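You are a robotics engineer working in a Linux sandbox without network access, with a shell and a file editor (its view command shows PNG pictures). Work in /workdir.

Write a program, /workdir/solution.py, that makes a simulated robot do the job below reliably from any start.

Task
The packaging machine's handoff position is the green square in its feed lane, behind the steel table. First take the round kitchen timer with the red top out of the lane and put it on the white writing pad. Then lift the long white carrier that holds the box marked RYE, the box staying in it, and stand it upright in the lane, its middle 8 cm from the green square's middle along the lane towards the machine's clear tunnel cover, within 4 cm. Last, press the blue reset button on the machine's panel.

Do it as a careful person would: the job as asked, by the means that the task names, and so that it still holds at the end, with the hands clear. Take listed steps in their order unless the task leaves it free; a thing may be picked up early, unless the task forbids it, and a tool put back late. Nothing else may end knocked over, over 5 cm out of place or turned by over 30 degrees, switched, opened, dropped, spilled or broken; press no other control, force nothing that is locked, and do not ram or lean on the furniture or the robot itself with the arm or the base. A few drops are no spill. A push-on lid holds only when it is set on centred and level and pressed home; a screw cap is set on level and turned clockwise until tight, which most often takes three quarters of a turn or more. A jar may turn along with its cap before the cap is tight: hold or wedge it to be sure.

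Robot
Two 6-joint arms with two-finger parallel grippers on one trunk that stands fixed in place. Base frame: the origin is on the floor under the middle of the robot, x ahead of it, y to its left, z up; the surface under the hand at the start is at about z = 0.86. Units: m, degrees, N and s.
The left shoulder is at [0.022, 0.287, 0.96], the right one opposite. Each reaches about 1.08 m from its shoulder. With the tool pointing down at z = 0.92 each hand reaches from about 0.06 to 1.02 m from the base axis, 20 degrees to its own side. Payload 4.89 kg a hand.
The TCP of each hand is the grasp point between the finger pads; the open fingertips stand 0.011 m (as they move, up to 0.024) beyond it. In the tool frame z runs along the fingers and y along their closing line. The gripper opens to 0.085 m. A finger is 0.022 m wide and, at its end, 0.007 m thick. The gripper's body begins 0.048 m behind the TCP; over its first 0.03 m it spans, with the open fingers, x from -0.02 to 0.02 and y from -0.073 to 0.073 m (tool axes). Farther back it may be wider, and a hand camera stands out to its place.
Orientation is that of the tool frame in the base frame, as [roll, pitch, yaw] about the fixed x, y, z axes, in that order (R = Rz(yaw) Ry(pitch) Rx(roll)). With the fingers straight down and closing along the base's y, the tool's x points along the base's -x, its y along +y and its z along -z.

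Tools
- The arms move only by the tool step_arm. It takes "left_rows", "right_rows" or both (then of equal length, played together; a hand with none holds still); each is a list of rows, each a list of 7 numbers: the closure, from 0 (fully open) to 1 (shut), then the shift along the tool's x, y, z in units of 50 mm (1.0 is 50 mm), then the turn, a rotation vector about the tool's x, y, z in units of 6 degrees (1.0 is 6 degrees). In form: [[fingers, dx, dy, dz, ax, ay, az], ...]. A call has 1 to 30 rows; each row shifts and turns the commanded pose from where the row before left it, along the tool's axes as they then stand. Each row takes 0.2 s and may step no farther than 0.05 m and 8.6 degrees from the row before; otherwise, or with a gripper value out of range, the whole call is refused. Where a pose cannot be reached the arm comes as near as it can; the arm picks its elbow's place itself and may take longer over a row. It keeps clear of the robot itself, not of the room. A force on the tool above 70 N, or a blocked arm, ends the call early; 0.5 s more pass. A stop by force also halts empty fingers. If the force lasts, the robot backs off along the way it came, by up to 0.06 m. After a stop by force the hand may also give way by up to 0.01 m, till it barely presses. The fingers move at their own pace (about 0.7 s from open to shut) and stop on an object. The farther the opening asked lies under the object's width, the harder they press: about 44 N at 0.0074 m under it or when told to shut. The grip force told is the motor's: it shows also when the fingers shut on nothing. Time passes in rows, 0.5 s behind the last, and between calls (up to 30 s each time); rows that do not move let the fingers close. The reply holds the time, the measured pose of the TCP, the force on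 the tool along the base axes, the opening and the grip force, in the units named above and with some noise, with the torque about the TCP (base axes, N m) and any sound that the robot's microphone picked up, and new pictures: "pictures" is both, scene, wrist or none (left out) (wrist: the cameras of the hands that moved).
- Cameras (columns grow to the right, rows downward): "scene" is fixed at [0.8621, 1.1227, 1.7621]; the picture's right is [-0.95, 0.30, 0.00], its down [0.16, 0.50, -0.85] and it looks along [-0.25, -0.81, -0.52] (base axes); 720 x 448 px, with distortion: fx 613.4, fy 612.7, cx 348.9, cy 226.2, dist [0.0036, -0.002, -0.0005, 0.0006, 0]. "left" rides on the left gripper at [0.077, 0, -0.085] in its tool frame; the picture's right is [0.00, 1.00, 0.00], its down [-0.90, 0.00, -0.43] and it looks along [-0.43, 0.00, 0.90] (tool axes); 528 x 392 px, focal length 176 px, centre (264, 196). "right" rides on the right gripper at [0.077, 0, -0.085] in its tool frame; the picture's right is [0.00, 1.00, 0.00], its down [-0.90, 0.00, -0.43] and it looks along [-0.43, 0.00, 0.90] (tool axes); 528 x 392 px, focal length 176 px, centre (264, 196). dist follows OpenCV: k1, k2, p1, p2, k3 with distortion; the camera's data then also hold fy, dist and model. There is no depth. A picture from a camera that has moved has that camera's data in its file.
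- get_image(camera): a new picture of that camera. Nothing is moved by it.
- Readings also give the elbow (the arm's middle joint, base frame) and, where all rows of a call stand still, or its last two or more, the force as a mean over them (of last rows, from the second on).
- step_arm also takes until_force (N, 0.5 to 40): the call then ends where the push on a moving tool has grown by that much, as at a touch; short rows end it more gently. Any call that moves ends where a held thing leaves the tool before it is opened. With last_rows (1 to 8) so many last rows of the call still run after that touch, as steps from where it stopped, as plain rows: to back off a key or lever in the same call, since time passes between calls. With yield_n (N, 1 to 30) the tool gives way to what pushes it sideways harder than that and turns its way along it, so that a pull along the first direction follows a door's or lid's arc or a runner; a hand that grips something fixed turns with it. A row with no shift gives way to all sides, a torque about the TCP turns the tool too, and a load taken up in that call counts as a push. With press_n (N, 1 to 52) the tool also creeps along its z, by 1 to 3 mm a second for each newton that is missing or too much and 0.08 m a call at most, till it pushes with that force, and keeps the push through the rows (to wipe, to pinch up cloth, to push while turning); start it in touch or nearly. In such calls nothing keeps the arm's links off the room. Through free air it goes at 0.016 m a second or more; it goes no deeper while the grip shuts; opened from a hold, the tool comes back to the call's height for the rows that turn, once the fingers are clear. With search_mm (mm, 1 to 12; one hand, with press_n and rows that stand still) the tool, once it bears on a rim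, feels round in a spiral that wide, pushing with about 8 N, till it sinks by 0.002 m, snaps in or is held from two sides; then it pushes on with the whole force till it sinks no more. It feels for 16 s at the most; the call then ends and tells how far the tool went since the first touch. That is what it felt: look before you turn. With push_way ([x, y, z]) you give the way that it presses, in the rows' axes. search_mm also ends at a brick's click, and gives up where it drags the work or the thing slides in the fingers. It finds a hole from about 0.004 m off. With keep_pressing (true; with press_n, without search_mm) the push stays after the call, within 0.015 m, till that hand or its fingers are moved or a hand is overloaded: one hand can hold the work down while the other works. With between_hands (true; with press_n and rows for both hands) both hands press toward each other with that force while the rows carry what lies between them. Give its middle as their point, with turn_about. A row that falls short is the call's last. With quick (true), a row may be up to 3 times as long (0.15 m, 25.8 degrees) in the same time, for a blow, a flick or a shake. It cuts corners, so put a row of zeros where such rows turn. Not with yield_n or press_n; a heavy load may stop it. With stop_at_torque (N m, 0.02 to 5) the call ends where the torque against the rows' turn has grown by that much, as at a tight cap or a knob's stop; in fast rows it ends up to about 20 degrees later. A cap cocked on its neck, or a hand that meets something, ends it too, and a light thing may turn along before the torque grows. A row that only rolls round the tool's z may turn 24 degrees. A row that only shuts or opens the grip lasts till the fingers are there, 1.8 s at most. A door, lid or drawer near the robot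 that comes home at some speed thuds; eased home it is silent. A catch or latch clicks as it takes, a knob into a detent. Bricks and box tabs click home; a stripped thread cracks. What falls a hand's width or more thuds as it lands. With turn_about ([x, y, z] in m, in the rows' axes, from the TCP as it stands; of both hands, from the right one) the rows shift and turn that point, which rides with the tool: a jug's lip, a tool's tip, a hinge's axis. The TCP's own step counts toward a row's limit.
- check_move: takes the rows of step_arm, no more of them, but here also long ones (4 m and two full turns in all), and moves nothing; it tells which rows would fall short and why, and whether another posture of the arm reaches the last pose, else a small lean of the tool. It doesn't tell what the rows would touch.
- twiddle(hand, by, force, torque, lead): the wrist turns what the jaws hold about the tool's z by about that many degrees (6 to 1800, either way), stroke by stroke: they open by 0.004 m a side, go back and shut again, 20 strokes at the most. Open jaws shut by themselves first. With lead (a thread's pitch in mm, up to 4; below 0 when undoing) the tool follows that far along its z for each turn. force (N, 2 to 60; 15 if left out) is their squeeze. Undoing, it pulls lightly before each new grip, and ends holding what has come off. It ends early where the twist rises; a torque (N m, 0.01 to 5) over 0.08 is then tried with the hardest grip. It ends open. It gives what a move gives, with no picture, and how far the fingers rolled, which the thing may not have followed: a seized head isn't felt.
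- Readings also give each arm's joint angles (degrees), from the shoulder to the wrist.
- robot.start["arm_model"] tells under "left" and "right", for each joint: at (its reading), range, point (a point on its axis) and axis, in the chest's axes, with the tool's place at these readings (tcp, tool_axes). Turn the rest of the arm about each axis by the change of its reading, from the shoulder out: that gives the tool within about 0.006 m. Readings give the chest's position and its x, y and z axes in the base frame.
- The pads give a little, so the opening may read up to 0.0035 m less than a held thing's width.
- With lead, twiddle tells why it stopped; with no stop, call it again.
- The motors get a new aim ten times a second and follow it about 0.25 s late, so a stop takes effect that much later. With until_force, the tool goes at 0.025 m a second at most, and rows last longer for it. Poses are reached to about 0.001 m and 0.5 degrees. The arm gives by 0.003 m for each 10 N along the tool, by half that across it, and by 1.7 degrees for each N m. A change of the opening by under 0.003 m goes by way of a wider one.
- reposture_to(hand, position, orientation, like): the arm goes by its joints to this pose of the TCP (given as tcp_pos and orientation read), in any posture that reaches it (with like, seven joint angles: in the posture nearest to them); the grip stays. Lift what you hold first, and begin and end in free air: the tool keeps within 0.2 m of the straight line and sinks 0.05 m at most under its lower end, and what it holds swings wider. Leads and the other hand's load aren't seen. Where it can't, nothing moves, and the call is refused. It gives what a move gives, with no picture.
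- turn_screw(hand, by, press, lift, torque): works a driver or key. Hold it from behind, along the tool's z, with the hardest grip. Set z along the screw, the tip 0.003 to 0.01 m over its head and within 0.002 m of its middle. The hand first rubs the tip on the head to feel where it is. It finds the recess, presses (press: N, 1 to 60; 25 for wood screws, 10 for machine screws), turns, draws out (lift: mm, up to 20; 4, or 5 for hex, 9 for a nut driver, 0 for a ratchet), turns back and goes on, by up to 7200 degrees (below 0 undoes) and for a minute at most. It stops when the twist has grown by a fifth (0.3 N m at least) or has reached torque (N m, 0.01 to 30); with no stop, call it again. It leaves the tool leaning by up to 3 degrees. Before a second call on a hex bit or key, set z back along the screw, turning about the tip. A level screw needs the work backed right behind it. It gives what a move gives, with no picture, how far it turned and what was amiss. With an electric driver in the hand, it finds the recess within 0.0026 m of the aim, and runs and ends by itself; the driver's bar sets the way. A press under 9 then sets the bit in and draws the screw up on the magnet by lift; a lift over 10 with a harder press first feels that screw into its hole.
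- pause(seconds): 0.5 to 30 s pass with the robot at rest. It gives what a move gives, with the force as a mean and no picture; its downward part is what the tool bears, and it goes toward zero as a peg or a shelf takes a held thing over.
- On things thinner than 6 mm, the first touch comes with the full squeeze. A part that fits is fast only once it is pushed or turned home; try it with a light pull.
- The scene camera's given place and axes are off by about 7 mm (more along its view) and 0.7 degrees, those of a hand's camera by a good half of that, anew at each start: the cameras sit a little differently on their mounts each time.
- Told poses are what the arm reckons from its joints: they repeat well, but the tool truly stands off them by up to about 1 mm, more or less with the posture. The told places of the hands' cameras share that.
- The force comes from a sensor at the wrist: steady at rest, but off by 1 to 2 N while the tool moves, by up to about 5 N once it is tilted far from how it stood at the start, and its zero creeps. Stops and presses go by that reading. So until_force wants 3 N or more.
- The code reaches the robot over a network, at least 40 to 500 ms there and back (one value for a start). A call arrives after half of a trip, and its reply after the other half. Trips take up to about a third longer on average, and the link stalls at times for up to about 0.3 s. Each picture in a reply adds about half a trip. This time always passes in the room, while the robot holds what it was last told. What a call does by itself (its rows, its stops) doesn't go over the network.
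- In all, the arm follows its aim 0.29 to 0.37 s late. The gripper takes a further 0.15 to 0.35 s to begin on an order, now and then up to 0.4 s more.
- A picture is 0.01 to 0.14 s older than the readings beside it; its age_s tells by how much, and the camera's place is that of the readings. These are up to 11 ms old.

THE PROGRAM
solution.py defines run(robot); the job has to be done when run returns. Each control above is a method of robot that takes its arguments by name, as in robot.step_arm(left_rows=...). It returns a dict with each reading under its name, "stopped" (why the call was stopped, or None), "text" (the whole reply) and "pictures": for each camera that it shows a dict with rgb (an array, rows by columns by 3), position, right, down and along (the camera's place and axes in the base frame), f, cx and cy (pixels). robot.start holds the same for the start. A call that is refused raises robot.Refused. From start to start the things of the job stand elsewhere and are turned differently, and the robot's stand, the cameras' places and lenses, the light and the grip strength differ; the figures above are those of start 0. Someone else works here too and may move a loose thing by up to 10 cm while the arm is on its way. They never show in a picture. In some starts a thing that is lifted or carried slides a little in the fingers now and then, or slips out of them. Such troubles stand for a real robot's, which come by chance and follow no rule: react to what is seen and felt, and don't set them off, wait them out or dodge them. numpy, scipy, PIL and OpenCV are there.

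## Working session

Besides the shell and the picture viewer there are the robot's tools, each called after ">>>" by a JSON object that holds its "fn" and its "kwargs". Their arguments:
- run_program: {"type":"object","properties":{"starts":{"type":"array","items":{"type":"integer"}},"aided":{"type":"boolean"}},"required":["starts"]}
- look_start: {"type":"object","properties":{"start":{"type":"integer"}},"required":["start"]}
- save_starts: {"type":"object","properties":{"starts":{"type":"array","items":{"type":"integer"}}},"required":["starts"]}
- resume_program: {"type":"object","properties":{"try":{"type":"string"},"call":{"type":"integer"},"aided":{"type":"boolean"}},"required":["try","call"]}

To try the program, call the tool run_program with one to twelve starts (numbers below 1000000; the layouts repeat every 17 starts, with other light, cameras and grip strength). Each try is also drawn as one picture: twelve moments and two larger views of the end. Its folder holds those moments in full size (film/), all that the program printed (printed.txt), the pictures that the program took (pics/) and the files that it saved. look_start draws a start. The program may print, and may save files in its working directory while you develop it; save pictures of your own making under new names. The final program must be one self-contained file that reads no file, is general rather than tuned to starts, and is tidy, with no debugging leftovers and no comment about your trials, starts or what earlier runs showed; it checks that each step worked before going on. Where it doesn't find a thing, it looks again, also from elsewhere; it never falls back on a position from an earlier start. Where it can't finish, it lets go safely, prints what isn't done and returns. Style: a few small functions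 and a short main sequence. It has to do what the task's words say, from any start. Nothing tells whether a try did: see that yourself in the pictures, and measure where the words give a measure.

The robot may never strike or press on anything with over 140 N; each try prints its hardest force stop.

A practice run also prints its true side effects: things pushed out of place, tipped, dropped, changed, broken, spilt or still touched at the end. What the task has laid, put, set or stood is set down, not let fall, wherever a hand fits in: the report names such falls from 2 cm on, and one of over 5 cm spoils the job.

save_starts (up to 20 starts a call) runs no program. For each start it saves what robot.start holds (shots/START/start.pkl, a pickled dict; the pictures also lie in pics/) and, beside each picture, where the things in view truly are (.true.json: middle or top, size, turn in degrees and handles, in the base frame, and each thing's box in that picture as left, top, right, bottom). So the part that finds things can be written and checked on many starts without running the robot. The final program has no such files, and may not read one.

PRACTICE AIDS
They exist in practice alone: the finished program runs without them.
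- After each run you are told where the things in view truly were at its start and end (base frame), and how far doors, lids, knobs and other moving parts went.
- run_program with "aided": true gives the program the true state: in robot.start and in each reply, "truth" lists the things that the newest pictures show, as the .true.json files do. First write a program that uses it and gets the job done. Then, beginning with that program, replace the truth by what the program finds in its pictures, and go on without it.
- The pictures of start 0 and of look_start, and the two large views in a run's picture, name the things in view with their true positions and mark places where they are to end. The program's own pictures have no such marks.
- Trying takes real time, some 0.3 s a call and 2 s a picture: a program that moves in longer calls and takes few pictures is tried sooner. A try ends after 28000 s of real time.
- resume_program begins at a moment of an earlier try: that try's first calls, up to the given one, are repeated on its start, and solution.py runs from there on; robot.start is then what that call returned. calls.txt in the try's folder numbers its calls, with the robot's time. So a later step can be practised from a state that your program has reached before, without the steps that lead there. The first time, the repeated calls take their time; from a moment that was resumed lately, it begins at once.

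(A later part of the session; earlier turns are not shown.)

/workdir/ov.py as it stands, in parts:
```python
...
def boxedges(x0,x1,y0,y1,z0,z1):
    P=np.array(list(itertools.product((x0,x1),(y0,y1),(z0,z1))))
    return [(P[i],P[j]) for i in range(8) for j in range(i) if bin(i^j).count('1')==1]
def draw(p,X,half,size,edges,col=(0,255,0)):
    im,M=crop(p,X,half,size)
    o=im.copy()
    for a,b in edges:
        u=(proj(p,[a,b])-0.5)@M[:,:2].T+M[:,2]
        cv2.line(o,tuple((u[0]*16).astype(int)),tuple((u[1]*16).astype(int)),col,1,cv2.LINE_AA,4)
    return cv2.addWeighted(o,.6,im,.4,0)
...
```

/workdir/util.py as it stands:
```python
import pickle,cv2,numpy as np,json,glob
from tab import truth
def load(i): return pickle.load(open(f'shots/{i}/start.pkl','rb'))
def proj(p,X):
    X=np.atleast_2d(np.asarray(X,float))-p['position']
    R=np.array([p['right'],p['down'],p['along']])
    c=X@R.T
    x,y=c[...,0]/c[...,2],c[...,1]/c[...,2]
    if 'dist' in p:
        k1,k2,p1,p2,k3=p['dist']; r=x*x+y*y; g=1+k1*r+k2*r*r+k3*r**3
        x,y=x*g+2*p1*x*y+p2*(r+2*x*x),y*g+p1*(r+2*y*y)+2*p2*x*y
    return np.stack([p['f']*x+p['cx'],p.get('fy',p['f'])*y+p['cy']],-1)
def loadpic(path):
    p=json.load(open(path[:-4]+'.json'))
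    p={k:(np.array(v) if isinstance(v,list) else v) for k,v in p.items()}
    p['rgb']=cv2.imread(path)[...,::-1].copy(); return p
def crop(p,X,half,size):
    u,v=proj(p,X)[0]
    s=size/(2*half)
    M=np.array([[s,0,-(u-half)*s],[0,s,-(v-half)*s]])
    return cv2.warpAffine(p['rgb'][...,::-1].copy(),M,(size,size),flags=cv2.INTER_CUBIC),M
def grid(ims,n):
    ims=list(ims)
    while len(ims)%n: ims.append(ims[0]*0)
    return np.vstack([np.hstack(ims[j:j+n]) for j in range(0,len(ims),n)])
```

>>> {"fn": "run_program", "kwargs": {"starts": [0,1,3,8,12,15], "aided": true}}

```text
start 0: the program ran to its end; ended at 82 s after 26 calls; force stops 0; side effects: none; picture: runs/004_start0/film.png
truly, at the start (base frame, m): kitchen timer middle [0.909, -0.264, 0.917], turned -173.0 degrees; writing pad middle [0.28, 0.215, 0.864], turned 8.0 degrees; walled loaf carrier middle [0.462, -0.151, 0.929], turned 0.0 degrees; packaging machine handoff position top [0.88, -0.22, 0.9], turned -90.0 degrees; packaging machine reset button middle [1.054, 0.02, 1.04], slid to -0.0 (shut 0.0, open 0.004); small white bread box middle [0.537, 0.21, 0.915], turned -92.0 degrees; small rye bread box middle [0.467, -0.15, 0.92], turned -90.0 degrees; bread block middle [0.6, -0.55, 0.919]
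truly, at the end (base frame, m): kitchen timer middle [0.28, 0.215, 0.885], turned -153.0 degrees; writing pad middle [0.28, 0.215, 0.864], turned 8.0 degrees; walled loaf carrier middle [0.878, -0.141, 0.969], turned 0.0 degrees; packaging machine reset button middle [1.054, 0.02, 1.04], slid to -0.0 (shut 0.0, open 0.004); packaging machine emergency stop middle [1.04, -0.08, 1.145], slid to 0.0 (shut 0.0, open 0.008); packaging machine stop button middle [1.054, -0.035, 1.04], slid to -0.0 (shut 0.0, open 0.004); counter clear button middle [1.054, 0.075, 1.04], slid to -0.0 (shut 0.0, open 0.004); packaging machine start button middle [1.054, -0.09, 1.04], slid to -0.0 (shut 0.0, open 0.004); heater switch middle [1.051, 0.14, 1.04], turned to 35.0 degrees (shut -35.0, open 35.0); small rye bread box middle [0.883, -0.139, 0.96], turned -90.0 degrees; speed dial middle [1.051, 0.215, 1.04], turned to 40.0 degrees (shut -40.0, open 40.0); bread block middle [0.6, -0.55, 0.919]; feed pusher middle [0.913, -0.379, 0.949], slid to 0.0 (shut 0.0, open 1.28); small white bread box middle [0.537, 0.21, 0.915], turned -92.0 degrees
truly, parts that move: packaging machine reset button slides from 0 (shut) to 4 (open) mm: -0 at the start, -0 to 3.4 on the way, -0 at the end; dial turns from 0 (shut) to 355 (open) degrees: 0 at the start, 0 to 0.1 on the way, 0.1 at the end; feed pusher slides from 0 (shut) to 1280 (open) mm: 0 at the start, 0 to 0 on the way, 0 at the end; packaging machine emergency stop slides from 0 (shut) to 8 (open) mm: 0 at the start, 0 to 0 on the way, 0 at the end; packaging machine start button slides from 0 (shut) to 4 (open) mm: -0 at the start, -0 to -0 on the way, -0 at the end; packaging machine stop button slides from 0 (shut) to 4 (open) mm: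 -0 at the start, -0 to -0 on the way, -0 at the end; tunnel guard lid turns from 0 (shut) to 195 (open) degrees: -0 at the start, -0 to -0 on the way, -0 at the end; counter clear button slides from 0 (shut) to 4 (open) mm: -0 at the start, -0 to -0 on the way, -0 at the end
34, -0.1] w 0.0082 43.6 stopped in row 19 (left hand): the force on the tool changed by as much as was asked; the commanded pose now lies on the row's line, as far along as the tool got
       walled loaf carrier [0.878, -0.141, 0.969] 0.0 0 None
       small rye bread box [0.882, -0.14, 0.96] -90.0 0 None
      TEXT ["stopped in row 19 (left hand): the force on the tool changed by as much as was asked; the commanded pose now lies on the row's line, as far along as the tool got"]
grip [(0.0425, 0.0, [-0.7, 1.7, -0.6], [-0.2, -0.12, -0.14]), (0.0425, 0.0, [0.2, 0.3, 0.4], [-0.03, 0.03, -0.02])]
61.4 right [ 0.8497 -0.326   1.0999] err [-0.0003 -0.0007  0.0022] [ 0.2 -0.  -0. ] F [-0.3, -0.2, 0.0] M [0.04, -0.07, 0.01] w 0.0425 0.1 None
61.4 left [0.828  0.05   1.0759] err [-0.0015 -0.0003  0.0016] [ 0.1 -0.4  0.3] F [0.0, 1.1, -0.7] M [-0.12, -0.05, -0.11] w 0.0425 0.0 None
64.8 right [ 0.5  -0.45  1.22] err [-0.0003  0.0003 -0.0012] [-0.2 -0.4  0.2] F [-0.2, 0.0, -0.4] M [-0.01, -0.02, -0.01] w 0.0847 0.1 None
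64.8 left [0.7965 0.0497 1.1275] err [ 0.0004 -0.0004 -0.0006] [0. 0. 0.] F [0.2, 2.0, -1.5] M [-0.22, -0.07, -0.16] w 0.0853 0.1 None
68.7 left [0.8816 0.0183 1.1289] err [-0.      0.0002 -0.0006] [-0.   0.3 -0.1] F [-1.1, 1.6, -0.7] M [-0.14, -0.15, -0.16] w 0.0853 0.1 None
70.6 left [0.9716 0.0183 1.0689] err [ 0.0004 -0.0002 -0.0002] [-0.1  0.1 -0. ] F [-0.9, 1.0, -0.7] M [-0.09, -0.13, -0.1] w 0.0853 0.1 None
73.4 left [1.0016 0.0183 1.0489] err [-0.0008  0.      0.0009] [-0.1 -0.2  0. ] F [-1.0, 1.5, -1.1] M [-0.14, -0.17, -0.15] w 0.0 25.1 None
78.5 left [1.0366 0.0183 1.0489] err [-0.0103 -0.0003  0.0009] [-0.1 -0.2  0. ] F [-3.7, 1.7, -0.4] M [-0.12, -0.09, -0.12] w 0.0 25.5 stopped in row 20 (left hand): the force on the tool changed by as much as was asked; the commanded pose now lies on the row's line, as far along as the tool got
       packaging machine reset button [1.057, 0.02, 1.04] None None 0.0034
      TEXT ['heard: click', "stopped in row 20 (left hand): the force on the tool changed by as much as was asked; the commanded pose now lies on the row's line, as far along as the tool got"]
79.8 left [0.9716 0.0183 1.0689] err [ 0.001   0.0003 -0.0005] [ 0.4 -0.   0. ] F [-1.2, 2.4, -0.8] M [-0.17, -0.17, -0.25] w 0.0 25.0 None
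       packaging machine reset button [1.054, 0.02, 1.04] None None -0.0
81.6 left [0.8816 0.0183 1.1289] err [0.0001 0.0004 0.    ] [ 0.1  0.1 -0.1] F [-0.5, 2.1, -1.6] M [-0.2, -0.19, -0.25] w 0.0853 0.0 None

start 1: the program ran to its end; ended at 80 s after 26 calls; force stops 0; side effects: none; picture: runs/004_start1/film.png
truly, at the start (base frame, m): kitchen timer middle [0.915, -0.294, 0.917], turned -124.0 degrees; writing pad middle [0.303, 0.149, 0.864], turned 149.0 degrees; walled loaf carrier middle [0.545, -0.117, 0.929], turned 0.0 degrees; packaging machine handoff position top [0.88, -0.27, 0.9], turned -90.0 degrees; packaging machine reset button middle [1.054, -0.03, 1.04], slid to -0.0 (shut 0.0, open 0.004); small rye bread box middle [0.55, -0.115, 0.92], turned -90.0 degrees
truly, at the end (base frame, m): kitchen timer middle [0.303, 0.149, 0.885], turned -104.0 degrees; writing pad middle [0.303, 0.149, 0.864], turned 149.0 degrees; walled loaf carrier middle [0.879, -0.19, 0.969], turned 0.0 degrees; packaging machine handoff position top [0.88, -0.27, 0.9], turned -90.0 degrees; packaging machine reset button middle [1.054, -0.03, 1.04], slid to -0.0 (shut 0.0, open 0.004); packaging machine emergency stop middle [1.04, -0.13, 1.145], slid to 0.0 (shut 0.0, open 0.008); counter clear button middle [1.054, 0.025, 1.04], slid to -0.0 (shut 0.0, open 0.004); packaging machine stop button middle [1.054, -0.085, 1.04], slid to -0.0 (shut 0.0, open 0.004); heater switch middle [1.051, 0.09, 1.04], turned to 35.0 degrees (shut -35.0, open 35.0); packaging machine start button middle [1.054, -0.14, 1.04], slid to -0.0 (shut 0.0, open 0.004); small rye bread box middle [0.884, -0.188, 0.96], turned -90.0 degrees; speed dial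 middle [1.051, 0.165, 1.04], turned to 40.0 degrees (shut -40.0, open 40.0); tunnel guard lid middle [0.753, 0.55, 1.039], turned to -0.0 degrees (shut 0.0, open 195.0); small white bread box middle [0.62, 0.245, 0.915], turned -92.0 degrees; feed pusher middle [0.913, -0.429, 0.949], slid to 0.0 (shut 0.0, open 1.28)
truly, parts that move: packaging machine reset button slides from 0 (shut) to 4 (open) mm: -0 at the start, -0 to 3.5 on the way, -0 at the end; dial turns from 0 (shut) to 355 (open) degrees: 0 at the start, 0 to 0.1 on the way, 0.1 at the end; feed pusher slides from 0 (shut) to 1280 (open) mm: 0 at the start, 0 to 0 on the way, 0 at the end; packaging machine emergency stop slides from 0 (shut) to 8 (open) mm: 0 at the start, 0 to 0 on the way, 0 at the end; packaging machine start button slides from 0 (shut) to 4 (open) mm: -0 at the start, -0 to -0 on the way, -0 at the end; packaging machine stop button slides from 0 (shut) to 4 (open) mm: -0 at the start, -0 to -0 on the way, -0 at the end; tunnel guard lid turns from 0 (shut) to 195 (open) degrees: -0 at the start, -0 to -0 on the way, -0 at the end; counter clear button slides from 0 (shut) to 4 (open) mm: -0 at the start, -0 to -0 on the way, -0 at the end
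0.06, -0.03] w 0.008 21.7 stopped in row 20 (right hand): the force on the tool changed by as much as was asked; the commanded pose now lies on the row's line, as far along as the tool got
       walled loaf carrier [0.879, -0.19, 0.969] 0.0 0 None
       small rye bread box [0.884, -0.188, 0.96] -90.0 0 None
      TEXT ["stopped in row 20 (right hand): the force on the tool changed by as much as was asked; the commanded pose now lies on the row's line, as far along as the tool got"]
grip [(0.0428, 0.1, [1.1, 0.3, 0.0], [-0.06, 0.11, -0.02]), (0.0428, 0.0, [-0.1, -0.4, 0.4], [0.09, 0.01, 0.03])]
59.7 right [ 0.8497 -0.376   1.0999] err [-0.0005 -0.0001 -0.0006] [-0.1  0.2 -0.1] F [0.2, 0.3, -0.3] M [-0.01, 0.02, -0.02] w 0.0428 0.0 None
59.7 left [0.828  0.     1.0759] err [-0.0007 -0.     -0.0006] [ 0.  -0.   0.1] F [1.2, 1.1, 0.2] M [-0.16, 0.13, -0.11] w 0.0428 0.1 None
63.9 left [0.5  0.45 1.22] err [-0.0004 -0.0008 -0.0005] [-0.  -0.4 -0.2] F [0.5, -0.1, 0.0] M [0.01, 0.1, 0.0] w 0.0851 0.1 None
63.9 right [ 0.8192 -0.3761  1.1493] err [ 0.0003 -0.0003 -0.0006] [-0.  -0.1 -0. ] F [0.3, -0.1, -0.2] M [0.04, 0.06, -0.02] w 0.0851 0.0 None
67.5 right [ 0.8816 -0.0283  1.1289] err [-0.0018  0.0012  0.0009] [ 0.2 -0.1  0.1] F [0.2, -0.4, 0.1] M [0.12, 0.09, 0.12] w 0.0851 0.1 None
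69.1 right [ 0.9716 -0.0283  1.0689] err [-0.0003 -0.0004 -0.0005] [-0.3  0.1  0.1] F [-0.2, 0.0, 0.5] M [0.09, 0.08, 0.06] w 0.0851 0.1 None
71.7 right [ 1.0016 -0.0283  1.0489] err [0.0005 0.0002 0.001 ] [ 0.1 -0.2  0.1] F [-0.4, 0.0, 0.1] M [0.09, 0.03, 0.07] w 0.0 17.3 None
76.7 right [ 1.0366 -0.0283  1.0489] err [-0.0101  0.0004  0.0004] [ 0.1 -0.1  0.1] F [-2.8, -0.1, -0.6] M [0.12, 0.14, 0.1] w 0.0 18.0 stopped in row 20 (right hand): the force on the tool changed by as much as was asked; the commanded pose now lies on the row's line, as far along as the tool got
       packaging machine reset button [1.057, -0.03, 1.04] None None 0.0035
      TEXT ['heard: click', "stopped in row 20 (right hand): the force on the tool changed by as much as was asked; the commanded pose now lies on the row's line, as far along as the tool got"]
78.0 right [ 0.9716 -0.0283  1.0689] err [ 0.0006 -0.0006 -0.0004] [-0.3 -0.1 -0.4] F [0.2, -0.2, 0.3] M [0.12, 0.12, 0.12] w 0.0 17.4 None
       packaging machine reset button [1.054, -0.03, 1.04] None None -0.0
79.8 right [ 0.8816 -0.0283  1.1289] err [0.0006 0.0006 0.0008] [0.2 0.1 0.2] F [-0.3, 0.0, 0.4] M [0.08, 0.07, 0.05] w 0.0851 0.1 None

start 3: the program ran to its end; ended at 75 s after 26 calls; force stops 0; side effects: none; picture: runs/004_start3/film.png
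truly, at the start (base frame, m): kitchen timer middle [0.909, -0.341, 0.917], turned 132.0 degrees; writing pad middle [0.322, -0.007, 0.864], turned -113.0 degrees; walled loaf carrier middle [0.545, -0.314, 0.929], turned 0.0 degrees; packaging machine handoff position top [0.88, -0.27, 0.9], turned -90.0 degrees; packaging machine reset button middle [1.054, -0.03, 1.04], slid to -0.0 (shut 0.0, open 0.004); small rye bread box middle [0.55, -0.313, 0.92], turned -90.0 degrees; bread block middle [0.6, -0.6, 0.919]; small white bread box middle [0.62, 0.047, 0.915], turned -92.0 degrees; feed pusher middle [0.913, -0.429, 0.949], slid to 0.0 (shut 0.0, open 1.28)
truly, at the end (base frame, m): kitchen timer middle [0.325, -0.006, 0.885], turned -169.0 degrees; writing pad middle [0.322, -0.007, 0.864], turned -113.0 degrees; walled loaf carrier middle [0.866, -0.192, 0.969], turned -3.0 degrees; packaging machine reset button middle [1.054, -0.03, 1.04], slid to -0.0 (shut 0.0, open 0.004); packaging machine emergency stop middle [1.04, -0.13, 1.145], slid to 0.0 (shut 0.0, open 0.008); counter clear button middle [1.054, 0.025, 1.04], slid to -0.0 (shut 0.0, open 0.004); packaging machine stop button middle [1.054, -0.085, 1.04], slid to -0.0 (shut 0.0, open 0.004); packaging machine start button middle [1.054, -0.14, 1.04], slid to -0.0 (shut 0.0, open 0.004); heater switch middle [1.051, 0.09, 1.04], turned to 35.0 degrees (shut -35.0, open 35.0); small rye bread box middle [0.873, -0.193, 0.96], turned -93.0 degrees; speed dial middle [1.051, 0.165, 1.04], turned to 40.0 degrees (shut -40.0, open 40.0); small white bread box middle [0.62, 0.047, 0.915], turned -92.0 degrees; feed pusher middle [0.913, -0.428, 0.949], slid to 0.0006 (shut 0.0, open 1.28)
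truly, parts that move: packaging machine reset button slides from 0 (shut) to 4 (open) mm: -0 at the start, -0 to 3.4 on the way, -0 at the end; feed pusher slides from 0 (shut) to 1280 (open) mm: 0 at the start, 0 to 0.6 on the way, 0.6 at the end; dial turns from 0 (shut) to 355 (open) degrees: 0 at the start, 0 to 0.4 on the way, 0.3 at the end; packaging machine emergency stop slides from 0 (shut) to 8 (open) mm: 0 at the start, 0 to 0 on the way, 0 at the end; packaging machine start button slides from 0 (shut) to 4 (open) mm: -0 at the start, -0 to -0 on the way, -0 at the end; packaging machine stop button slides from 0 (shut) to 4 (open) mm: -0 at the start, -0 to -0 on the way, -0 at the end; tunnel guard lid turns from 0 (shut) to 195 (open) degrees: -0 at the start, -0 to -0 on the way, -0 at the end; counter clear button slides from 0 (shut) to 4 (open) mm: -0 at the start, -0 to -0 on the way, -0 at the end
the row's line, as far along as the tool got
       walled loaf carrier [0.863, -0.191, 0.992] -2.0 22 None
       small rye bread box [0.866, -0.189, 0.981] -91.0 22 None
      TEXT ["stopped in row 11 (left hand): the force on the tool changed by as much as was asked; the commanded pose now lies on the row's line, as far along as the tool got"]
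       walled loaf carrier [0.866, -0.192, 0.969] -3.0 0 None
       small rye bread box [0.873, -0.193, 0.96] -93.0 0 None
grip [(0.0429, 0.0, [0.7, 1.0, 0.5], [-0.08, 0.14, -0.07]), (0.0429, 0.0, [-2.1, -0.8, 1.2], [0.1, -0.23, 0.02])]
54.2 right [ 0.8497 -0.376   1.0999] err [-0.0008 -0.0003  0.0015] [-0.1  0.1  0.4] F [-1.9, -0.6, 0.5] M [0.06, -0.25, 0.0] w 0.0429 0.1 None
54.2 left [0.828  0.     1.0759] err [ 0.     -0.     -0.0003] [ 0.1 -0.   0.1] F [0.7, 1.2, -0.1] M [-0.1, 0.08, -0.1] w 0.0429 0.1 None
58.4 left [0.5  0.45 1.22] err [-0.0006 -0.0009  0.0014] [ 0.  -0.2  0. ] F [0.9, 0.6, -0.3] M [-0.07, 0.14, 0.0] w 0.0851 0.0 None
58.4 right [ 0.8189 -0.3763  1.1514] err [ 0.0004  0.0004 -0.0006] [0.1 0.  0.1] F [-1.7, -0.3, 0.5] M [0.02, -0.22, 0.01] w 0.0848 0.1 None
61.9 right [ 0.8816 -0.0283  1.1289] err [ 0.0007  0.0005 -0.0012] [-0.2  0.4 -0.1] F [-5.5, -1.9, 1.1] M [0.12, -0.32, 0.0] w 0.0851 0.2 None
63.6 right [ 0.9716 -0.0283  1.0689] err [ 0.0004 -0.001   0.001 ] [-0.2 -0.1 -0.1] F [-4.7, -2.2, 1.7] M [0.11, -0.18, 0.05] w 0.0851 0.2 None
66.3 right [ 1.0016 -0.0283  1.0489] err [ 0.0005  0.0004 -0.0005] [ 0.3 -0.2 -0. ] F [-5.3, -2.1, 1.4] M [0.12, -0.26, 0.02] w 0.0 23.1 None
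71.4 right [ 1.0366 -0.0283  1.0489] err [-0.0104 -0.     -0.0006] [-0.2  0.  -0.1] F [-8.4, -2.8, 0.9] M [0.16, -0.26, 0.04] w 0.0 23.6 stopped in row 21 (right hand): the force on the tool changed by as much as was asked; the commanded pose now lies on the row's line, as far along as the tool got
       packaging machine reset button [1.057, -0.03, 1.04] None None 0.0034
      TEXT ['heard: click', "stopped in row 21 (right hand): the force on the tool changed by as much as was asked; the commanded pose now lies on the row's line, as far along as the tool got"]
72.7 right [ 0.9716 -0.0283  1.0689] err [ 0.0011 -0.0011 -0.0011] [ 0.2 -0.1 -0.1] F [-5.2, -2.2, 1.2] M [0.12, -0.27, 0.01] w 0.0 23.7 None
       packaging machine reset button [1.054, -0.03, 1.04] None None -0.0
74.5 right [ 0.8816 -0.0283  1.1289] err [-0.0005 -0.0001  0.001 ] [-0.1 -0.2  0.3] F [-4.8, -2.4, 1.2] M [0.14, -0.24, 0.06] w 0.0848 0.1 None

start 8: the program ran to its end; ended at 65 s after 26 calls; force stops 0; side effects: kitchen timer was dropped, not set down; walled loaf carrier was let fall 3 cm into its place; picture: runs/004_start8/film.png
truly, at the start (base frame, m): kitchen timer middle [0.864, -0.125, 0.917], turned -47.0 degrees; writing pad middle [0.367, 0.227, 0.864], turned -53.0 degrees; walled loaf carrier middle [0.631, -0.001, 0.929], turned 0.0 degrees; packaging machine handoff position top [0.88, -0.07, 0.9], turned -90.0 degrees; packaging machine reset button middle [1.054, 0.17, 1.04], slid to -0.0 (shut 0.0, open 0.004); small rye bread box middle [0.636, 0.0, 0.92], turned -90.0 degrees; bread block middle [0.6, -0.4, 0.919]
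truly, at the end (base frame, m): writing pad middle [0.37, 0.219, 0.864], turned -53.0 degrees; walled loaf carrier middle [0.847, 0.011, 0.978], turned -8.0 degrees; packaging machine reset button middle [1.054, 0.17, 1.04], slid to -0.0 (shut 0.0, open 0.004); packaging machine emergency stop middle [1.04, 0.07, 1.145], slid to 0.0 (shut 0.0, open 0.008); packaging machine stop button middle [1.054, 0.115, 1.04], slid to -0.0 (shut 0.0, open 0.004); counter clear button middle [1.054, 0.225, 1.04], slid to -0.0 (shut 0.0, open 0.004); packaging machine start button middle [1.054, 0.06, 1.04], slid to -0.0 (shut 0.0, open 0.004); heater switch middle [1.051, 0.29, 1.04], turned to 35.0 degrees (shut -35.0, open 35.0); small rye bread box middle [0.85, 0.0, 0.969], turned -98.0 degrees; speed dial middle [1.051, 0.365, 1.04], turned to 40.0 degrees (shut -40.0, open 40.0); bread block middle [0.6, -0.4, 0.919]; small white bread box middle [0.706, 0.36, 0.915], turned -92.0 degrees; dial middle [0.934, -0.122, 0.948], turned to 1.0 degrees (shut 0.0, open 355.0); feed pusher middle [0.913, -0.229, 0.949], slid to 0.0 (shut 0.0, open 1.28)
truly, parts that move: packaging machine reset button slides from 0 (shut) to 4 (open) mm: -0 at the start, -0 to 3.4 on the way, -0 at the end; dial turns from 0 (shut) to 355 (open) degrees: 0 at the start, 0 to 2.9 on the way, 1 at the end; feed pusher slides from 0 (shut) to 1280 (open) mm: 0 at the start, 0 to 0 on the way, 0 at the end; packaging machine emergency stop slides from 0 (shut) to 8 (open) mm: 0 at the start, 0 to 0 on the way, 0 at the end; packaging machine start button slides from 0 (shut) to 4 (open) mm: -0 at the start, -0 to -0 on the way, -0 at the end; packaging machine stop button slides from 0 (shut) to 4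 (open) mm: -0 at the start, -0 to -0 on the way, -0 at the end; counter clear button slides from 0 (shut) to 4 (open) mm: -0 at the start, -0 to -0 on the way, -0 at the end; tunnel guard lid turns from 0 (shut) to 195 (open) degrees: -0 at the start, -0 to -0 on the way, -0 at the end
along as the tool got"]
       walled loaf carrier [0.847, 0.011, 0.978] -8.0 8 None
       dial [0.934, -0.122, 0.948] None None 2.2
       small rye bread box [0.85, 0.0, 0.969] -98.0 8 None
grip [(0.0427, 0.0, [1.0, 0.4, 0.0], [-0.07, 0.15, -0.06]), (0.0425, 0.1, [-0.2, 0.6, -0.3], [-0.09, -0.05, -0.03])]
46.8 right [ 0.8497 -0.176   1.0999] err [0.0012 0.     0.0015] [ 0.  -0.8  0.2] F [-0.1, 1.0, -0.6] M [-0.14, -0.06, -0.06] w 0.0425 0.1 None
46.8 left [0.828  0.2    1.0759] err [0.0003 0.     0.0013] [ 0.2 -0.4  0.2] F [0.5, -0.3, -1.1] M [0.01, -0.01, 0.0] w 0.0425 0.1 None
       kitchen timer [0.934, -0.122, 0.917] -45.0 0 None
       dial [0.934, -0.122, 0.948] None None 2.1
50.0 right [ 0.5  -0.45  1.22] err [ 0.0016 -0.0024 -0.0008] [ 0.4 -0.3  0.4] F [-0.1, 0.3, -0.2] M [-0.06, -0.02, 0.01] w 0.0847 0.1 None
50.0 left [0.7983 0.2    1.1272] err [ 0.0009 -0.0012  0.0008] [0. 0. 0.] F [0.4, 0.4, -1.4] M [-0.06, -0.02, -0.05] w 0.0852 0.0 None
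       dial [0.934, -0.122, 0.948] None None 1.7
53.7 left [0.8816 0.1683 1.1289] err [-0.      0.0007  0.0001] [-0.2 -0.   0.2] F [1.1, 0.6, -1.7] M [-0.14, -0.06, -0.14] w 0.0852 0.2 None
       dial [0.934, -0.122, 0.948] None None 1.4
55.0 left [0.9716 0.1683 1.0689] err [-0.0006  0.0001  0.0002] [0.3 0.  0.2] F [0.6, 0.0, -1.0] M [-0.08, -0.03, -0.08] w 0.0852 0.0 None
       dial [0.934, -0.122, 0.948] None None 1.2
57.4 left [1.0016 0.1683 1.0489] err [-0.      0.     -0.0002] [-0.2  0.1 -0.1] F [0.8, 0.2, -1.3] M [-0.09, -0.04, -0.1] w 0.0 33.5 None
       dial [0.934, -0.122, 0.948] None None 1.0
62.2 left [1.0366 0.1683 1.0489] err [-0.0104  0.0004  0.0002] [-0.1  0.2 -0. ] F [-3.2, 0.5, -0.5] M [-0.1, -0.08, -0.06] w 0.0 33.9 stopped in row 21 (left hand): the force on the tool changed by as much as was asked; the commanded pose now lies on the row's line, as far along as the tool got
       packaging machine reset button [1.057, 0.17, 1.04] None None 0.0034
      TEXT ['heard: click', "stopped in row 21 (left hand): the force on the tool changed by as much as was asked; the commanded pose now lies on the row's line, as far along as the tool got"]
63.3 left [0.9716 0.1683 1.0689] err [ 0.0011  0.0005 -0.0009] [ 0.2 -0.4 -0. ] F [1.1, 0.7, -1.4] M [-0.11, -0.02, -0.16] w 0.0 34.2 None
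       packaging machine reset button [1.054, 0.17, 1.04] None None -0.0
64.8 left [0.8816 0.1683 1.1289] err [-0.0005 -0.0002  0.0005] [-0.2 -0.  -0.1] F [0.7, -0.1, -1.2] M [-0.04, -0.02, -0.04] w 0.0852 0.1 None

start 12: the program ran to its end; ended at 77 s after 26 calls; force stops 0; side effects: none; picture: runs/004_start12/film.png
truly, at the start (base frame, m): kitchen timer middle [0.827, -0.402, 0.917], turned -40.0 degrees; writing pad middle [0.301, 0.16, 0.864], turned -145.0 degrees; walled loaf carrier middle [0.589, -0.251, 0.929], turned 0.0 degrees; packaging machine handoff position top [0.88, -0.32, 0.9], turned -90.0 degrees; packaging machine reset button middle [1.054, -0.08, 1.04], slid to -0.0 (shut 0.0, open 0.004); small rye bread box middle [0.594, -0.25, 0.92], turned -90.0 degrees; small white bread box middle [0.664, 0.11, 0.915], turned -92.0 degrees; dial middle [0.827, -0.402, 0.948], turned to 0.0 degrees (shut 0.0, open 355.0)
truly, at the end (base frame, m): writing pad middle [0.301, 0.16, 0.864], turned -145.0 degrees; walled loaf carrier middle [0.878, -0.24, 0.969], turned 0.0 degrees; packaging machine reset button middle [1.054, -0.08, 1.04], slid to -0.0 (shut 0.0, open 0.004); packaging machine emergency stop middle [1.04, -0.18, 1.145], slid to 0.0 (shut 0.0, open 0.008); counter clear button middle [1.054, -0.025, 1.04], slid to -0.0 (shut 0.0, open 0.004); packaging machine stop button middle [1.054, -0.135, 1.04], slid to -0.0 (shut 0.0, open 0.004); heater switch middle [1.051, 0.04, 1.04], turned to 35.0 degrees (shut -35.0, open 35.0); packaging machine start button middle [1.054, -0.19, 1.04], slid to -0.0 (shut 0.0, open 0.004); small rye bread box middle [0.883, -0.239, 0.96], turned -90.0 degrees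; speed dial middle [1.051, 0.115, 1.04], turned to 40.0 degrees (shut -40.0, open 40.0); tunnel guard lid middle [0.753, 0.5, 1.039], turned to -0.0 degrees (shut 0.0, open 195.0); small white bread box middle [0.664, 0.11, 0.915], turned -92.0 degrees; feed pusher middle [0.913, -0.479, 0.949], slid to 0.0 (shut 0.0, open 1.28)
truly, parts that move: packaging machine reset button slides from 0 (shut) to 4 (open) mm: -0 at the start, -0 to 3.5 on the way, -0 at the end; dial turns from 0 (shut) to 355 (open) degrees: 0 at the start, 0 to 0 on the way, 0 at the end; feed pusher slides from 0 (shut) to 1280 (open) mm: 0 at the start, 0 to 0 on the way, 0 at the end; packaging machine emergency stop slides from 0 (shut) to 8 (open) mm: 0 at the start, 0 to 0 on the way, 0 at the end; packaging machine start button slides from 0 (shut) to 4 (open) mm: -0 at the start, -0 to -0 on the way, -0 at the end; packaging machine stop button slides from 0 (shut) to 4 (open) mm: -0 at the start, -0 to -0 on the way, -0 at the end; tunnel guard lid turns from 0 (shut) to 195 (open) degrees: -0 at the start, -0 to -0 on the way, -0 at the end; counter clear button slides from 0 (shut) to 4 (open) mm: -0 at the start, -0 to -0 on the way, -0 at the end
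02] w 0.0081 23.0 stopped in row 21 (right hand): the force on the tool changed by as much as was asked; the commanded pose now lies on the row's line, as far along as the tool got
       walled loaf carrier [0.878, -0.24, 0.969] 0.0 0 None
       small rye bread box [0.883, -0.239, 0.96] -90.0 0 None
      TEXT ["stopped in row 21 (right hand): the force on the tool changed by as much as was asked; the commanded pose now lies on the row's line, as far along as the tool got"]
grip [(0.0428, 0.1, [1.3, 0.5, 2.7], [-0.03, 0.42, 0.02]), (0.0428, 0.1, [0.2, 0.6, 0.1], [-0.04, 0.04, -0.03])]
57.4 right [ 0.8497 -0.426   1.0999] err [-0.0007 -0.0012 -0.0001] [ 0.2 -0.2  0.1] F [0.5, 0.3, 0.0] M [0.01, 0.08, -0.03] w 0.0428 0.1 None
57.4 left [ 0.828  -0.05    1.0759] err [-0.0007  0.0003 -0.0001] [ 0.4 -0.5  0.4] F [1.5, 1.0, 2.0] M [-0.08, 0.37, 0.0] w 0.0428 0.1 None
61.6 left [0.5  0.45 1.22] err [ 0.0008 -0.0001 -0.0002] [ 0.  -0.3  0.1] F [-0.3, 0.5, 0.6] M [-0.07, -0.02, 0.01] w 0.0851 0.0 None
61.6 right [ 0.819  -0.4272  1.1498] err [ 0.0002  0.0008 -0.0002] [-0.4 -0.1 -0. ] F [0.2, 0.5, 0.2] M [-0.02, 0.04, -0.04] w 0.0851 0.1 None
65.0 right [ 0.8816 -0.0783  1.1289] err [ 0.0005 -0.0002  0.0001] [ 0.1  0.3 -0.3] F [0.9, 1.1, 0.7] M [0.03, 0.07, -0.12] w 0.0848 0.0 None
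66.6 right [ 0.9716 -0.0783  1.0689] err [-0.0005  0.0003  0.0003] [-0.1 -0.1  0.2] F [0.2, 0.8, 1.1] M [0.03, 0.1, -0.11] w 0.0851 0.1 None
69.2 right [ 1.0016 -0.0783  1.0489] err [0.0002 0.0004 0.0001] [-0.1 -0.1  0.2] F [0.8, 0.5, 0.7] M [0.06, 0.08, -0.06] w 0.0 17.0 None
74.1 right [ 1.0366 -0.0783  1.0489] err [-0.0102 -0.0002  0.0003] [-0.1 -0.1  0.1] F [-2.4, 1.0, 0.4] M [0.03, 0.07, -0.15] w 0.0 17.4 stopped in row 20 (right hand): the force on the tool changed by as much as was asked; the commanded pose now lies on the row's line, as far along as the tool got
       packaging machine reset button [1.057, -0.08, 1.04] None None 0.0035
      TEXT ['heard: click', "stopped in row 20 (right hand): the force on the tool changed by as much as was asked; the commanded pose now lies on the row's line, as far along as the tool got"]
75.3 right [ 0.9716 -0.0783  1.0689] err [ 0.001  -0.0011 -0.0002] [ 0.4 -0.1 -0.4] F [1.2, 1.2, 0.4] M [0.03, 0.07, -0.13] w 0.0 17.3 None
       packaging machine reset button [1.054, -0.08, 1.04] None None -0.0
77.1 right [ 0.8816 -0.0783  1.1289] err [-0.0002  0.0005  0.0005] [-0.3  0.3  0.1] F [0.5, 0.9, -0.1] M [0.07, -0.02, -0.12] w 0.0851 0.1 None

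start 15: the program ran to its end; ended at 74 s after 26 calls; force stops 0; side effects: none; picture: runs/004_start15/film.png
truly, at the start (base frame, m): kitchen timer middle [0.83, -0.201, 0.917], turned 153.0 degrees; writing pad middle [0.334, 0.164, 0.864], turned -5.0 degrees; walled loaf carrier middle [0.51, -0.202, 0.929], turned 0.0 degrees; packaging machine handoff position top [0.88, -0.27, 0.9], turned -90.0 degrees; packaging machine reset button middle [1.054, -0.03, 1.04], slid to -0.0 (shut 0.0, open 0.004); small rye bread box middle [0.515, -0.2, 0.92], turned -90.0 degrees; small white bread box middle [0.585, 0.16, 0.915], turned -92.0 degrees; dial middle [0.83, -0.201, 0.948], turned to 0.0 degrees (shut 0.0, open 355.0); bread block middle [0.6, -0.6, 0.919]
truly, at the end (base frame, m): kitchen timer middle [0.334, 0.164, 0.885], turned 173.0 degrees; writing pad middle [0.334, 0.164, 0.864], turned -5.0 degrees; walled loaf carrier middle [0.878, -0.189, 0.969], turned 0.0 degrees; packaging machine reset button middle [1.054, -0.03, 1.04], slid to -0.0 (shut 0.0, open 0.004); packaging machine emergency stop middle [1.04, -0.13, 1.145], slid to 0.0 (shut 0.0, open 0.008); counter clear button middle [1.054, 0.025, 1.04], slid to -0.0 (shut 0.0, open 0.004); packaging machine stop button middle [1.054, -0.085, 1.04], slid to -0.0 (shut 0.0, open 0.004); packaging machine start button middle [1.054, -0.14, 1.04], slid to -0.0 (shut 0.0, open 0.004); heater switch middle [1.051, 0.09, 1.04], turned to 35.0 degrees (shut -35.0, open 35.0); small rye bread box middle [0.883, -0.188, 0.96], turned -90.0 degrees; speed dial middle [1.051, 0.165, 1.04], turned to 40.0 degrees (shut -40.0, open 40.0); tunnel guard lid middle [0.753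, 0.55, 1.039], turned to -0.0 degrees (shut 0.0, open 195.0); small white bread box middle [0.585, 0.16, 0.915], turned -92.0 degrees; feed pusher middle [0.913, -0.429, 0.949], slid to 0.0 (shut 0.0, open 1.28); dial middle [0.334, 0.164, 0.916], turned to 0.0 degrees (shut 0.0, open 355.0)
truly, parts that move: packaging machine reset button slides from 0 (shut) to 4 (open) mm: -0 at the start, -0 to 3.5 on the way, -0 at the end; dial turns from 0 (shut) to 355 (open) degrees: 0 at the start, 0 to 0 on the way, 0 at the end; feed pusher slides from 0 (shut) to 1280 (open) mm: 0 at the start, 0 to 0 on the way, 0 at the end; packaging machine emergency stop slides from 0 (shut) to 8 (open) mm: 0 at the start, 0 to 0 on the way, 0 at the end; packaging machine start button slides from 0 (shut) to 4 (open) mm: -0 at the start, -0 to -0 on the way, -0 at the end; packaging machine stop button slides from 0 (shut) to 4 (open) mm: -0 at the start, -0 to -0 on the way, -0 at the end; tunnel guard lid turns from 0 (shut) to 195 (open) degrees: -0 at the start, -0 to -0 on the way, -0 at the end; counter clear button slides from 0 (shut) to 4 (open) mm: -0 at the start, -0 to -0 on the way, -0 at the end
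-0.03, 0.11, 0.02] w 0.0081 19.5 stopped in row 20 (left hand): the force on the tool changed by as much as was asked; the commanded pose now lies on the row's line, as far along as the tool got
       walled loaf carrier [0.878, -0.189, 0.969] 0.0 0 None
       small rye bread box [0.883, -0.188, 0.96] -90.0 0 None
      TEXT ["stopped in row 20 (left hand): the force on the tool changed by as much as was asked; the commanded pose now lies on the row's line, as far along as the tool got"]
grip [(0.0429, 0.0, [-0.6, -0.1, 0.5], [0.03, -0.06, 0.02]), (0.0429, 0.0, [0.7, -0.5, 0.8], [0.07, 0.13, 0.03])]
53.4 right [ 0.8497 -0.376   1.0999] err [-0.0002 -0.0002 -0.0003] [-0.2 -0.2  0.1] F [0.6, -0.6, -0.3] M [0.1, 0.09, 0.03] w 0.0429 0.0 None
53.4 left [0.828  0.     1.0759] err [-0.0005  0.0002 -0.0002] [ 0.1 -0.1 -0.2] F [0.2, -0.1, 0.6] M [0.03, 0.01, 0.01] w 0.0429 0.0 None
57.3 left [0.5  0.45 1.22] err [-0.0033 -0.0025 -0.0007] [-0.4 -0.3  0.6] F [0.1, 0.3, 0.4] M [-0.03, 0.0, 0.0] w 0.0853 0.1 None
57.3 right [ 0.8195 -0.3762  1.1496] err [-0.0003  0.     -0.0012] [0.1 0.  0. ] F [0.5, -0.1, 0.2] M [0.01, 0.12, 0.0] w 0.0853 0.0 None
61.5 right [ 0.8816 -0.0283  1.1289] err [ 0.0013 -0.0009  0.0004] [ 0.1  0.  -0. ] F [2.1, -1.1, 2.1] M [0.07, 0.38, 0.2] w 0.0853 0.1 None
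63.7 right [ 0.9716 -0.0283  1.0689] err [-0.0002  0.001  -0.0003] [-0.1  0.2 -0.1] F [1.7, -1.3, 2.0] M [0.09, 0.31, 0.23] w 0.0853 0.0 None
66.2 right [ 1.0016 -0.0283  1.0489] err [-0.      0.0001  0.0009] [-0.1  0.1 -0.1] F [1.7, -0.9, 2.1] M [0.05, 0.35, 0.18] w 0.0 15.1 None
71.0 right [ 1.0366 -0.0283  1.0489] err [-0.0103 -0.0002  0.    ] [-0.1  0.2 -0.2] F [-0.9, -2.0, 1.1] M [0.09, 0.44, 0.2] w 0.0 15.4 stopped in row 20 (right hand): the force on the tool changed by as much as was asked; the commanded pose now lies on the row's line, as far along as the tool got
       packaging machine reset button [1.057, -0.03, 1.04] None None 0.0035
      TEXT ['heard: click', "stopped in row 20 (right hand): the force on the tool changed by as much as was asked; the commanded pose now lies on the row's line, as far along as the tool got"]
72.2 right [ 0.9716 -0.0283  1.0689] err [ 0.0007 -0.0005 -0.0004] [ 0.3 -0.5  0.3] F [1.9, -1.4, 2.1] M [0.1, 0.35, 0.25] w 0.0 15.4 None
       packaging machine reset button [1.054, -0.03, 1.04] None None -0.0
73.7 right [ 0.8816 -0.0283  1.1289] err [0.0009 0.0002 0.0003] [-0.3  0.2 -0. ] F [2.2, -1.3, 1.7] M [0.07, 0.35, 0.24] w 0.0853 0.1 None
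```

```bash
cd /workdir; for s in 3 8; do echo == $s; grep -v -e dial -e 'rye' runs/004_start$s/printed.txt | cut -c1-175 | head -27; done
```

```text
== 3
3.2 right [ 0.8  -0.27  1.12] err [ 0.     -0.0002  0.0002] [ 0.   0.1 -0.2] F [-1.5, -0.7, 0.7] M [0.11, -0.23, 0.01] w 0.0851 0.0 None
3.2 left [0.42 0.55 1.22] err [0.0003 0.     0.0012] [-0.2 -0.1 -0. ] F [0.0, -0.6, 0.0] M [0.1, 0.0, 0.0] w 0.0851 0.2 None
5.7 right [ 0.8899 -0.3276  1.0079] err [ 0.0001  0.0001 -0.0001] [0.1 0.2 0.1] F [-1.8, -0.2, 1.4] M [0.05, -0.2, 0.05] w 0.0851 0.2 None
8.0 right [ 0.909 -0.341  0.921] err [ 0.0004  0.0002 -0.0005] [-0.2 -0.1  0.1] F [-1.3, 0.2, 1.3] M [-0.01, -0.13, 0.01] w 0.0785 0.1 None
grip [(0.0637, 28.6, [-1.2, -0.1, 1.6], [0.0, -0.14, 0.03])]
12.3 right [ 0.869 -0.341  1.051] err [-0.0002 -0.0006 -0.0001] [ 0.4 -0.   0.1] F [-1.5, 0.1, -1.3] M [-0.01, -0.19, 0.02] w 0.0611 29.5 None
       kitchen timer [0.87, -0.343, 1.005] 137.0 1 None
16.7 right [ 0.322 -0.007  1.055] err [-0.0002  0.001  -0.002 ] [-0.  -0.4 -0.1] F [-1.8, -0.9, -1.7] M [0.12, -0.24, 0.0] w 0.0611 29.3 None
       kitchen timer [0.324, -0.006, 1.0] -169.0 1 None
19.0 right [ 0.322 -0.007  0.905] err [0.0005 0.001  0.0116] [ 0.3 -0.3 -0.1] F [-1.8, -1.0, 24.5] M [0.02, -0.39, 0.12] w 0.0611 30.4 None
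       kitchen timer [0.326, -0.005, 0.885] -169.0 0 None
20.6 right [ 0.322 -0.007  0.883] err [ 0.0001 -0.0001  0.029 ] [ 0.1 -0.1 -0.1] F [-1.6, -0.4, -0.3] M [0.08, -0.23, -0.01] w 0.0611 30.0 stopped in row 4 (right hand): the f
      TEXT ["stopped in row 4 (right hand): the force on the tool changed by as much as was asked; the commanded pose now lies on the row's line, as far along as the tool got"
grip [(0.0851, 0.1, [-1.7, -1.0, 0.1], [0.11, -0.24, 0.02])]
24.6 right [ 0.322 -0.007  1.12 ] err [ 0.0001 -0.0001 -0.0002] [ 0.   0.5 -0. ] F [-1.6, -1.0, 0.1] M [0.12, -0.23, 0.01] w 0.0851 0.1 None
28.7 right [ 0.545 -0.504  1.15 ] err [0.0023 0.001  0.0017] [-0.2 -0.1  0.4] F [-1.3, -0.6, 1.2] M [0.06, -0.16, 0.01] w 0.0851 0.0 None
33.4 right [ 0.54  -0.5    1.063] err [-0.0006  0.0009  0.0004] [ 0.2 -0.2 -0. ] F [-1.8, -0.9, 1.2] M [0.11, -0.22, 0.03] w 0.0432 0.1 None
33.4 left [ 0.54  -0.124  1.048] err [-0.0017 -0.0007  0.    ] [0.2 0.  0.3] F [0.1, 1.6, 0.1] M [-0.17, 0.02, -0.11] w 0.0429 0.1 None
36.0 right [ 0.54  -0.5    0.973] err [ 0.0002 -0.0003 -0.0004] [-0.2  0.1 -0.1] F [-1.6, -0.6, 1.3] M [0.06, -0.18, 0.02] w 0.0432 0.2 None
36.0 left [ 0.54  -0.124  0.958] err [ 0.0014  0.0005 -0.0007] [ 0.  -0.  -0.3] F [-0.3, 1.1, 0.3] M [-0.07, -0.03, -0.06] w 0.0429 0.0 None
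grip [(0.0079, 29.6, [1.5, -3.2, 0.4], [-0.14, 0.38, -0.08]), (0.0079, 29.6, [-2.9, 6.4, 2.7], [0.15, -0.22, 0.03])]
41.1 right [ 0.54  -0.5    1.063] err [-0.0005  0.0006 -0.0034] [0.1 0.4 0.1] F [-1.5, 7.9, -5.9] M [0.06, -0.14, 0.04] w 0.0079 30.1 None
41.1 left [ 0.54  -0.124  1.048] err [-0.0001 -0.0021 -0.0028] [-0.2  0.1  0. ] F [-0.1, -7.2, -4.6] M [-0.32, -0.09, -0.11] w 0.0079 29.8 None
       walled loaf carrier [0.544, -0.315, 1.015] 0.0 0 None
46.0 right [ 0.873 -0.376  1.063] err [0.0022 0.     0.    ] [-0.1 -0.3 -0.8] F [0.5, 11.4, -6.0] M [0.08, -0.39, -0.41] w 0.0079 29.9 None
46.0 left [0.873 0.    1.048] err [-0.0018 -0.003   0.0012] [-0.2  0.2 -0.9] F [-1.8, -10.4, -4.2] M [-0.4, -0.04, -0.54] w 0.0079 29.6 None
       walled loaf carrier [0.863, -0.191, 1.019] -2.0 23 None
== 8
3.6 right [ 0.8  -0.07  1.12] err [-0.0002 -0.0007  0.0002] [-0.1  0.3 -0.1] F [0.2, 0.7, -1.2] M [-0.09, -0.01, -0.01] w 0.0852 0.0 None
3.6 left [0.42 0.55 1.22] err [ 0.0001 -0.0002  0.0004] [-0.  -0.1 -0. ] F [0.6, -0.5, 0.1] M [0.08, 0.07, 0.0] w 0.0852 0.0 None
6.0 right [ 0.8407 -0.125   1.0079] err [0.0005 0.0015 0.0004] [ 0.2 -0.4 -0. ] F [-0.2, 0.7, -0.6] M [-0.09, -0.05, -0.01] w 0.0852 0.0 None
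8.2 right [ 0.864 -0.125  0.921] err [ 0.0004 -0.0002 -0.0007] [-0.2  0.3 -0.1] F [-0.1, 0.4, -0.4] M [-0.04, -0.03, -0.02] w 0.0785 0.1 None
grip [(0.0629, 43.3, [-0.3, 0.6, -0.3], [-0.08, -0.06, -0.01])]
13.0 right [ 0.824 -0.125  1.051] err [-0.0008 -0.0004 -0.0004] [-0.1  0.  -0. ] F [0.1, 0.7, -0.7] M [-0.09, -0.02, -0.05] w 0.0 32.1 stopped in row 6 (right hand): the held 
       kitchen timer [0.827, -0.126, 0.917] -46.0 0 None
      TEXT ['heard: thud', 'stopped in row 6 (right hand): the held thing left the tool; the commanded pose is now the measured one']
16.7 right [0.367 0.227 1.055] err [-0.0006 -0.0005 -0.0008] [-0.4 -0.1 -0.2] F [0.3, 0.7, -0.9] M [-0.08, 0.02, -0.03] w 0.0 32.4 None
18.6 right [0.367 0.227 0.905] err [0.0001 0.001  0.0002] [ 0.1 -0.1  0.3] F [0.7, 0.2, 0.2] M [-0.03, 0.13, 0.02] w 0.0 32.7 None
21.1 right [0.367 0.227 0.883] err [0.0002 0.0007 0.0106] [ 0.1 -0.1  0.3] F [0.2, 0.6, 0.5] M [-0.08, 0.03, -0.01] w 0.0 32.1 stopped in row 9 (right hand): the force on the 
      TEXT ["stopped in row 9 (right hand): the force on the tool changed by as much as was asked; the commanded pose now lies on the row's line, as far along as the tool got"
       writing pad [0.37, 0.219, 0.864] -53.0 0 None
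grip [(0.0847, 0.1, [0.4, 0.7, -0.9], [-0.09, 0.04, -0.01])]
25.3 right [0.367 0.227 1.12 ] err [ 0.0009 -0.0002 -0.0007] [ 0.2 -0.  -0. ] F [0.3, 0.2, -1.0] M [-0.01, 0.01, -0.01] w 0.0847 0.1 None
28.6 right [ 0.631 -0.191  1.15 ] err [0.0021 0.0008 0.0001] [-0.   0.2  0.2] F [0.1, 0.5, 0.0] M [-0.09, 0.0, -0.01] w 0.0847 0.1 None
31.8 right [ 0.626 -0.187  1.063] err [-0.0003  0.0005 -0.0003] [-0.3  0.4  0.1] F [0.0, 1.0, -1.0] M [-0.15, -0.01, -0.03] w 0.0427 0.1 None
31.8 left [0.626 0.189 1.048] err [-0.0003 -0.0011 -0.0004] [0.1 0.3 0.1] F [1.0, 0.4, -0.8] M [-0.07, 0.07, -0.05] w 0.0425 0.0 None
34.0 right [ 0.626 -0.187  0.973] err [ 0.      0.0003 -0.0002] [ 0.2 -0.3 -0.1] F [0.6, 0.6, -0.3] M [-0.08, 0.07, -0.03] w 0.0425 0.1 None
34.0 left [0.626 0.189 0.958] err [ 0.0007  0.0006 -0.0003] [-0.1 -0.1  0.1] F [0.2, 0.1, -0.7] M [-0.04, 0.0, -0.02] w 0.0425 0.1 None
grip [(0.0079, 43.7, [0.2, -4.1, -1.0], [-0.16, -0.58, -0.14]), (0.0079, 43.7, [1.3, 4.3, -0.5], [-0.07, 0.6, 0.04])]
38.3 right [ 0.626 -0.187  1.063] err [ 0.0006  0.0015 -0.0029] [-0.1  0.2  0.3] F [-1.3, 7.6, -6.9] M [-0.27, -0.25, 0.18] w 0.0079 43.9 None
38.3 left [0.626 0.189 1.048] err [-0.0008 -0.0013 -0.0028] [-0.6  0.2  0.1] F [1.2, -6.7, -5.1] M [-0.08, 0.22, 0.01] w 0.0079 43.4 None
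       walled loaf carrier [0.63, -0.001, 1.015] 0.0 1 None
41.7 right [ 0.873 -0.176  1.063] err [-0.0082  0.0001  0.0057] [-0.3  1.9 -1.2] F [-23.3, 10.8, 2.6] M [-0.33, 0.99, -0.63] w 0.0079 43.3 None
41.7 left [0.873 0.2   1.048] err [-0.0053 -0.003   0.0036] [-0.4  2.7 -1.3] F [-8.0, -10.3, -1.5] M [-0.45, 1.63, -0.59] w 0.0079 43.6 None
       walled loaf carrier [0.859, 0.009, 1.025] -2.0 22 None
```

```bash
cd /workdir; python3 - <<'E'
from ov import *
from scipy.spatial.transform import Rotation as Ro
ims=[]
for i in (0,1,3,8,12,15):
    s=load(i); h='right'; p=s['pictures'][h]
    t=np.array(s[h+'_tcp_pos']); R=Ro.from_euler('xyz',s[h+'_orientation'],degrees=True).as_matrix()
    E=[]
    for sg in (1,-1):
        E+=[(t+R@a,t+R@b) for a,b in boxedges(-.011,.011,sg*.0426,sg*.0496,-.0265,.011)]
    im=draw(p,t+R@[0,0,-0.02],140,840,E,(0,255,0))
    ims.append(im[220:620])
cv2.imwrite('v/a.png',grid(ims,2))
E
```

```text
(no output)
```

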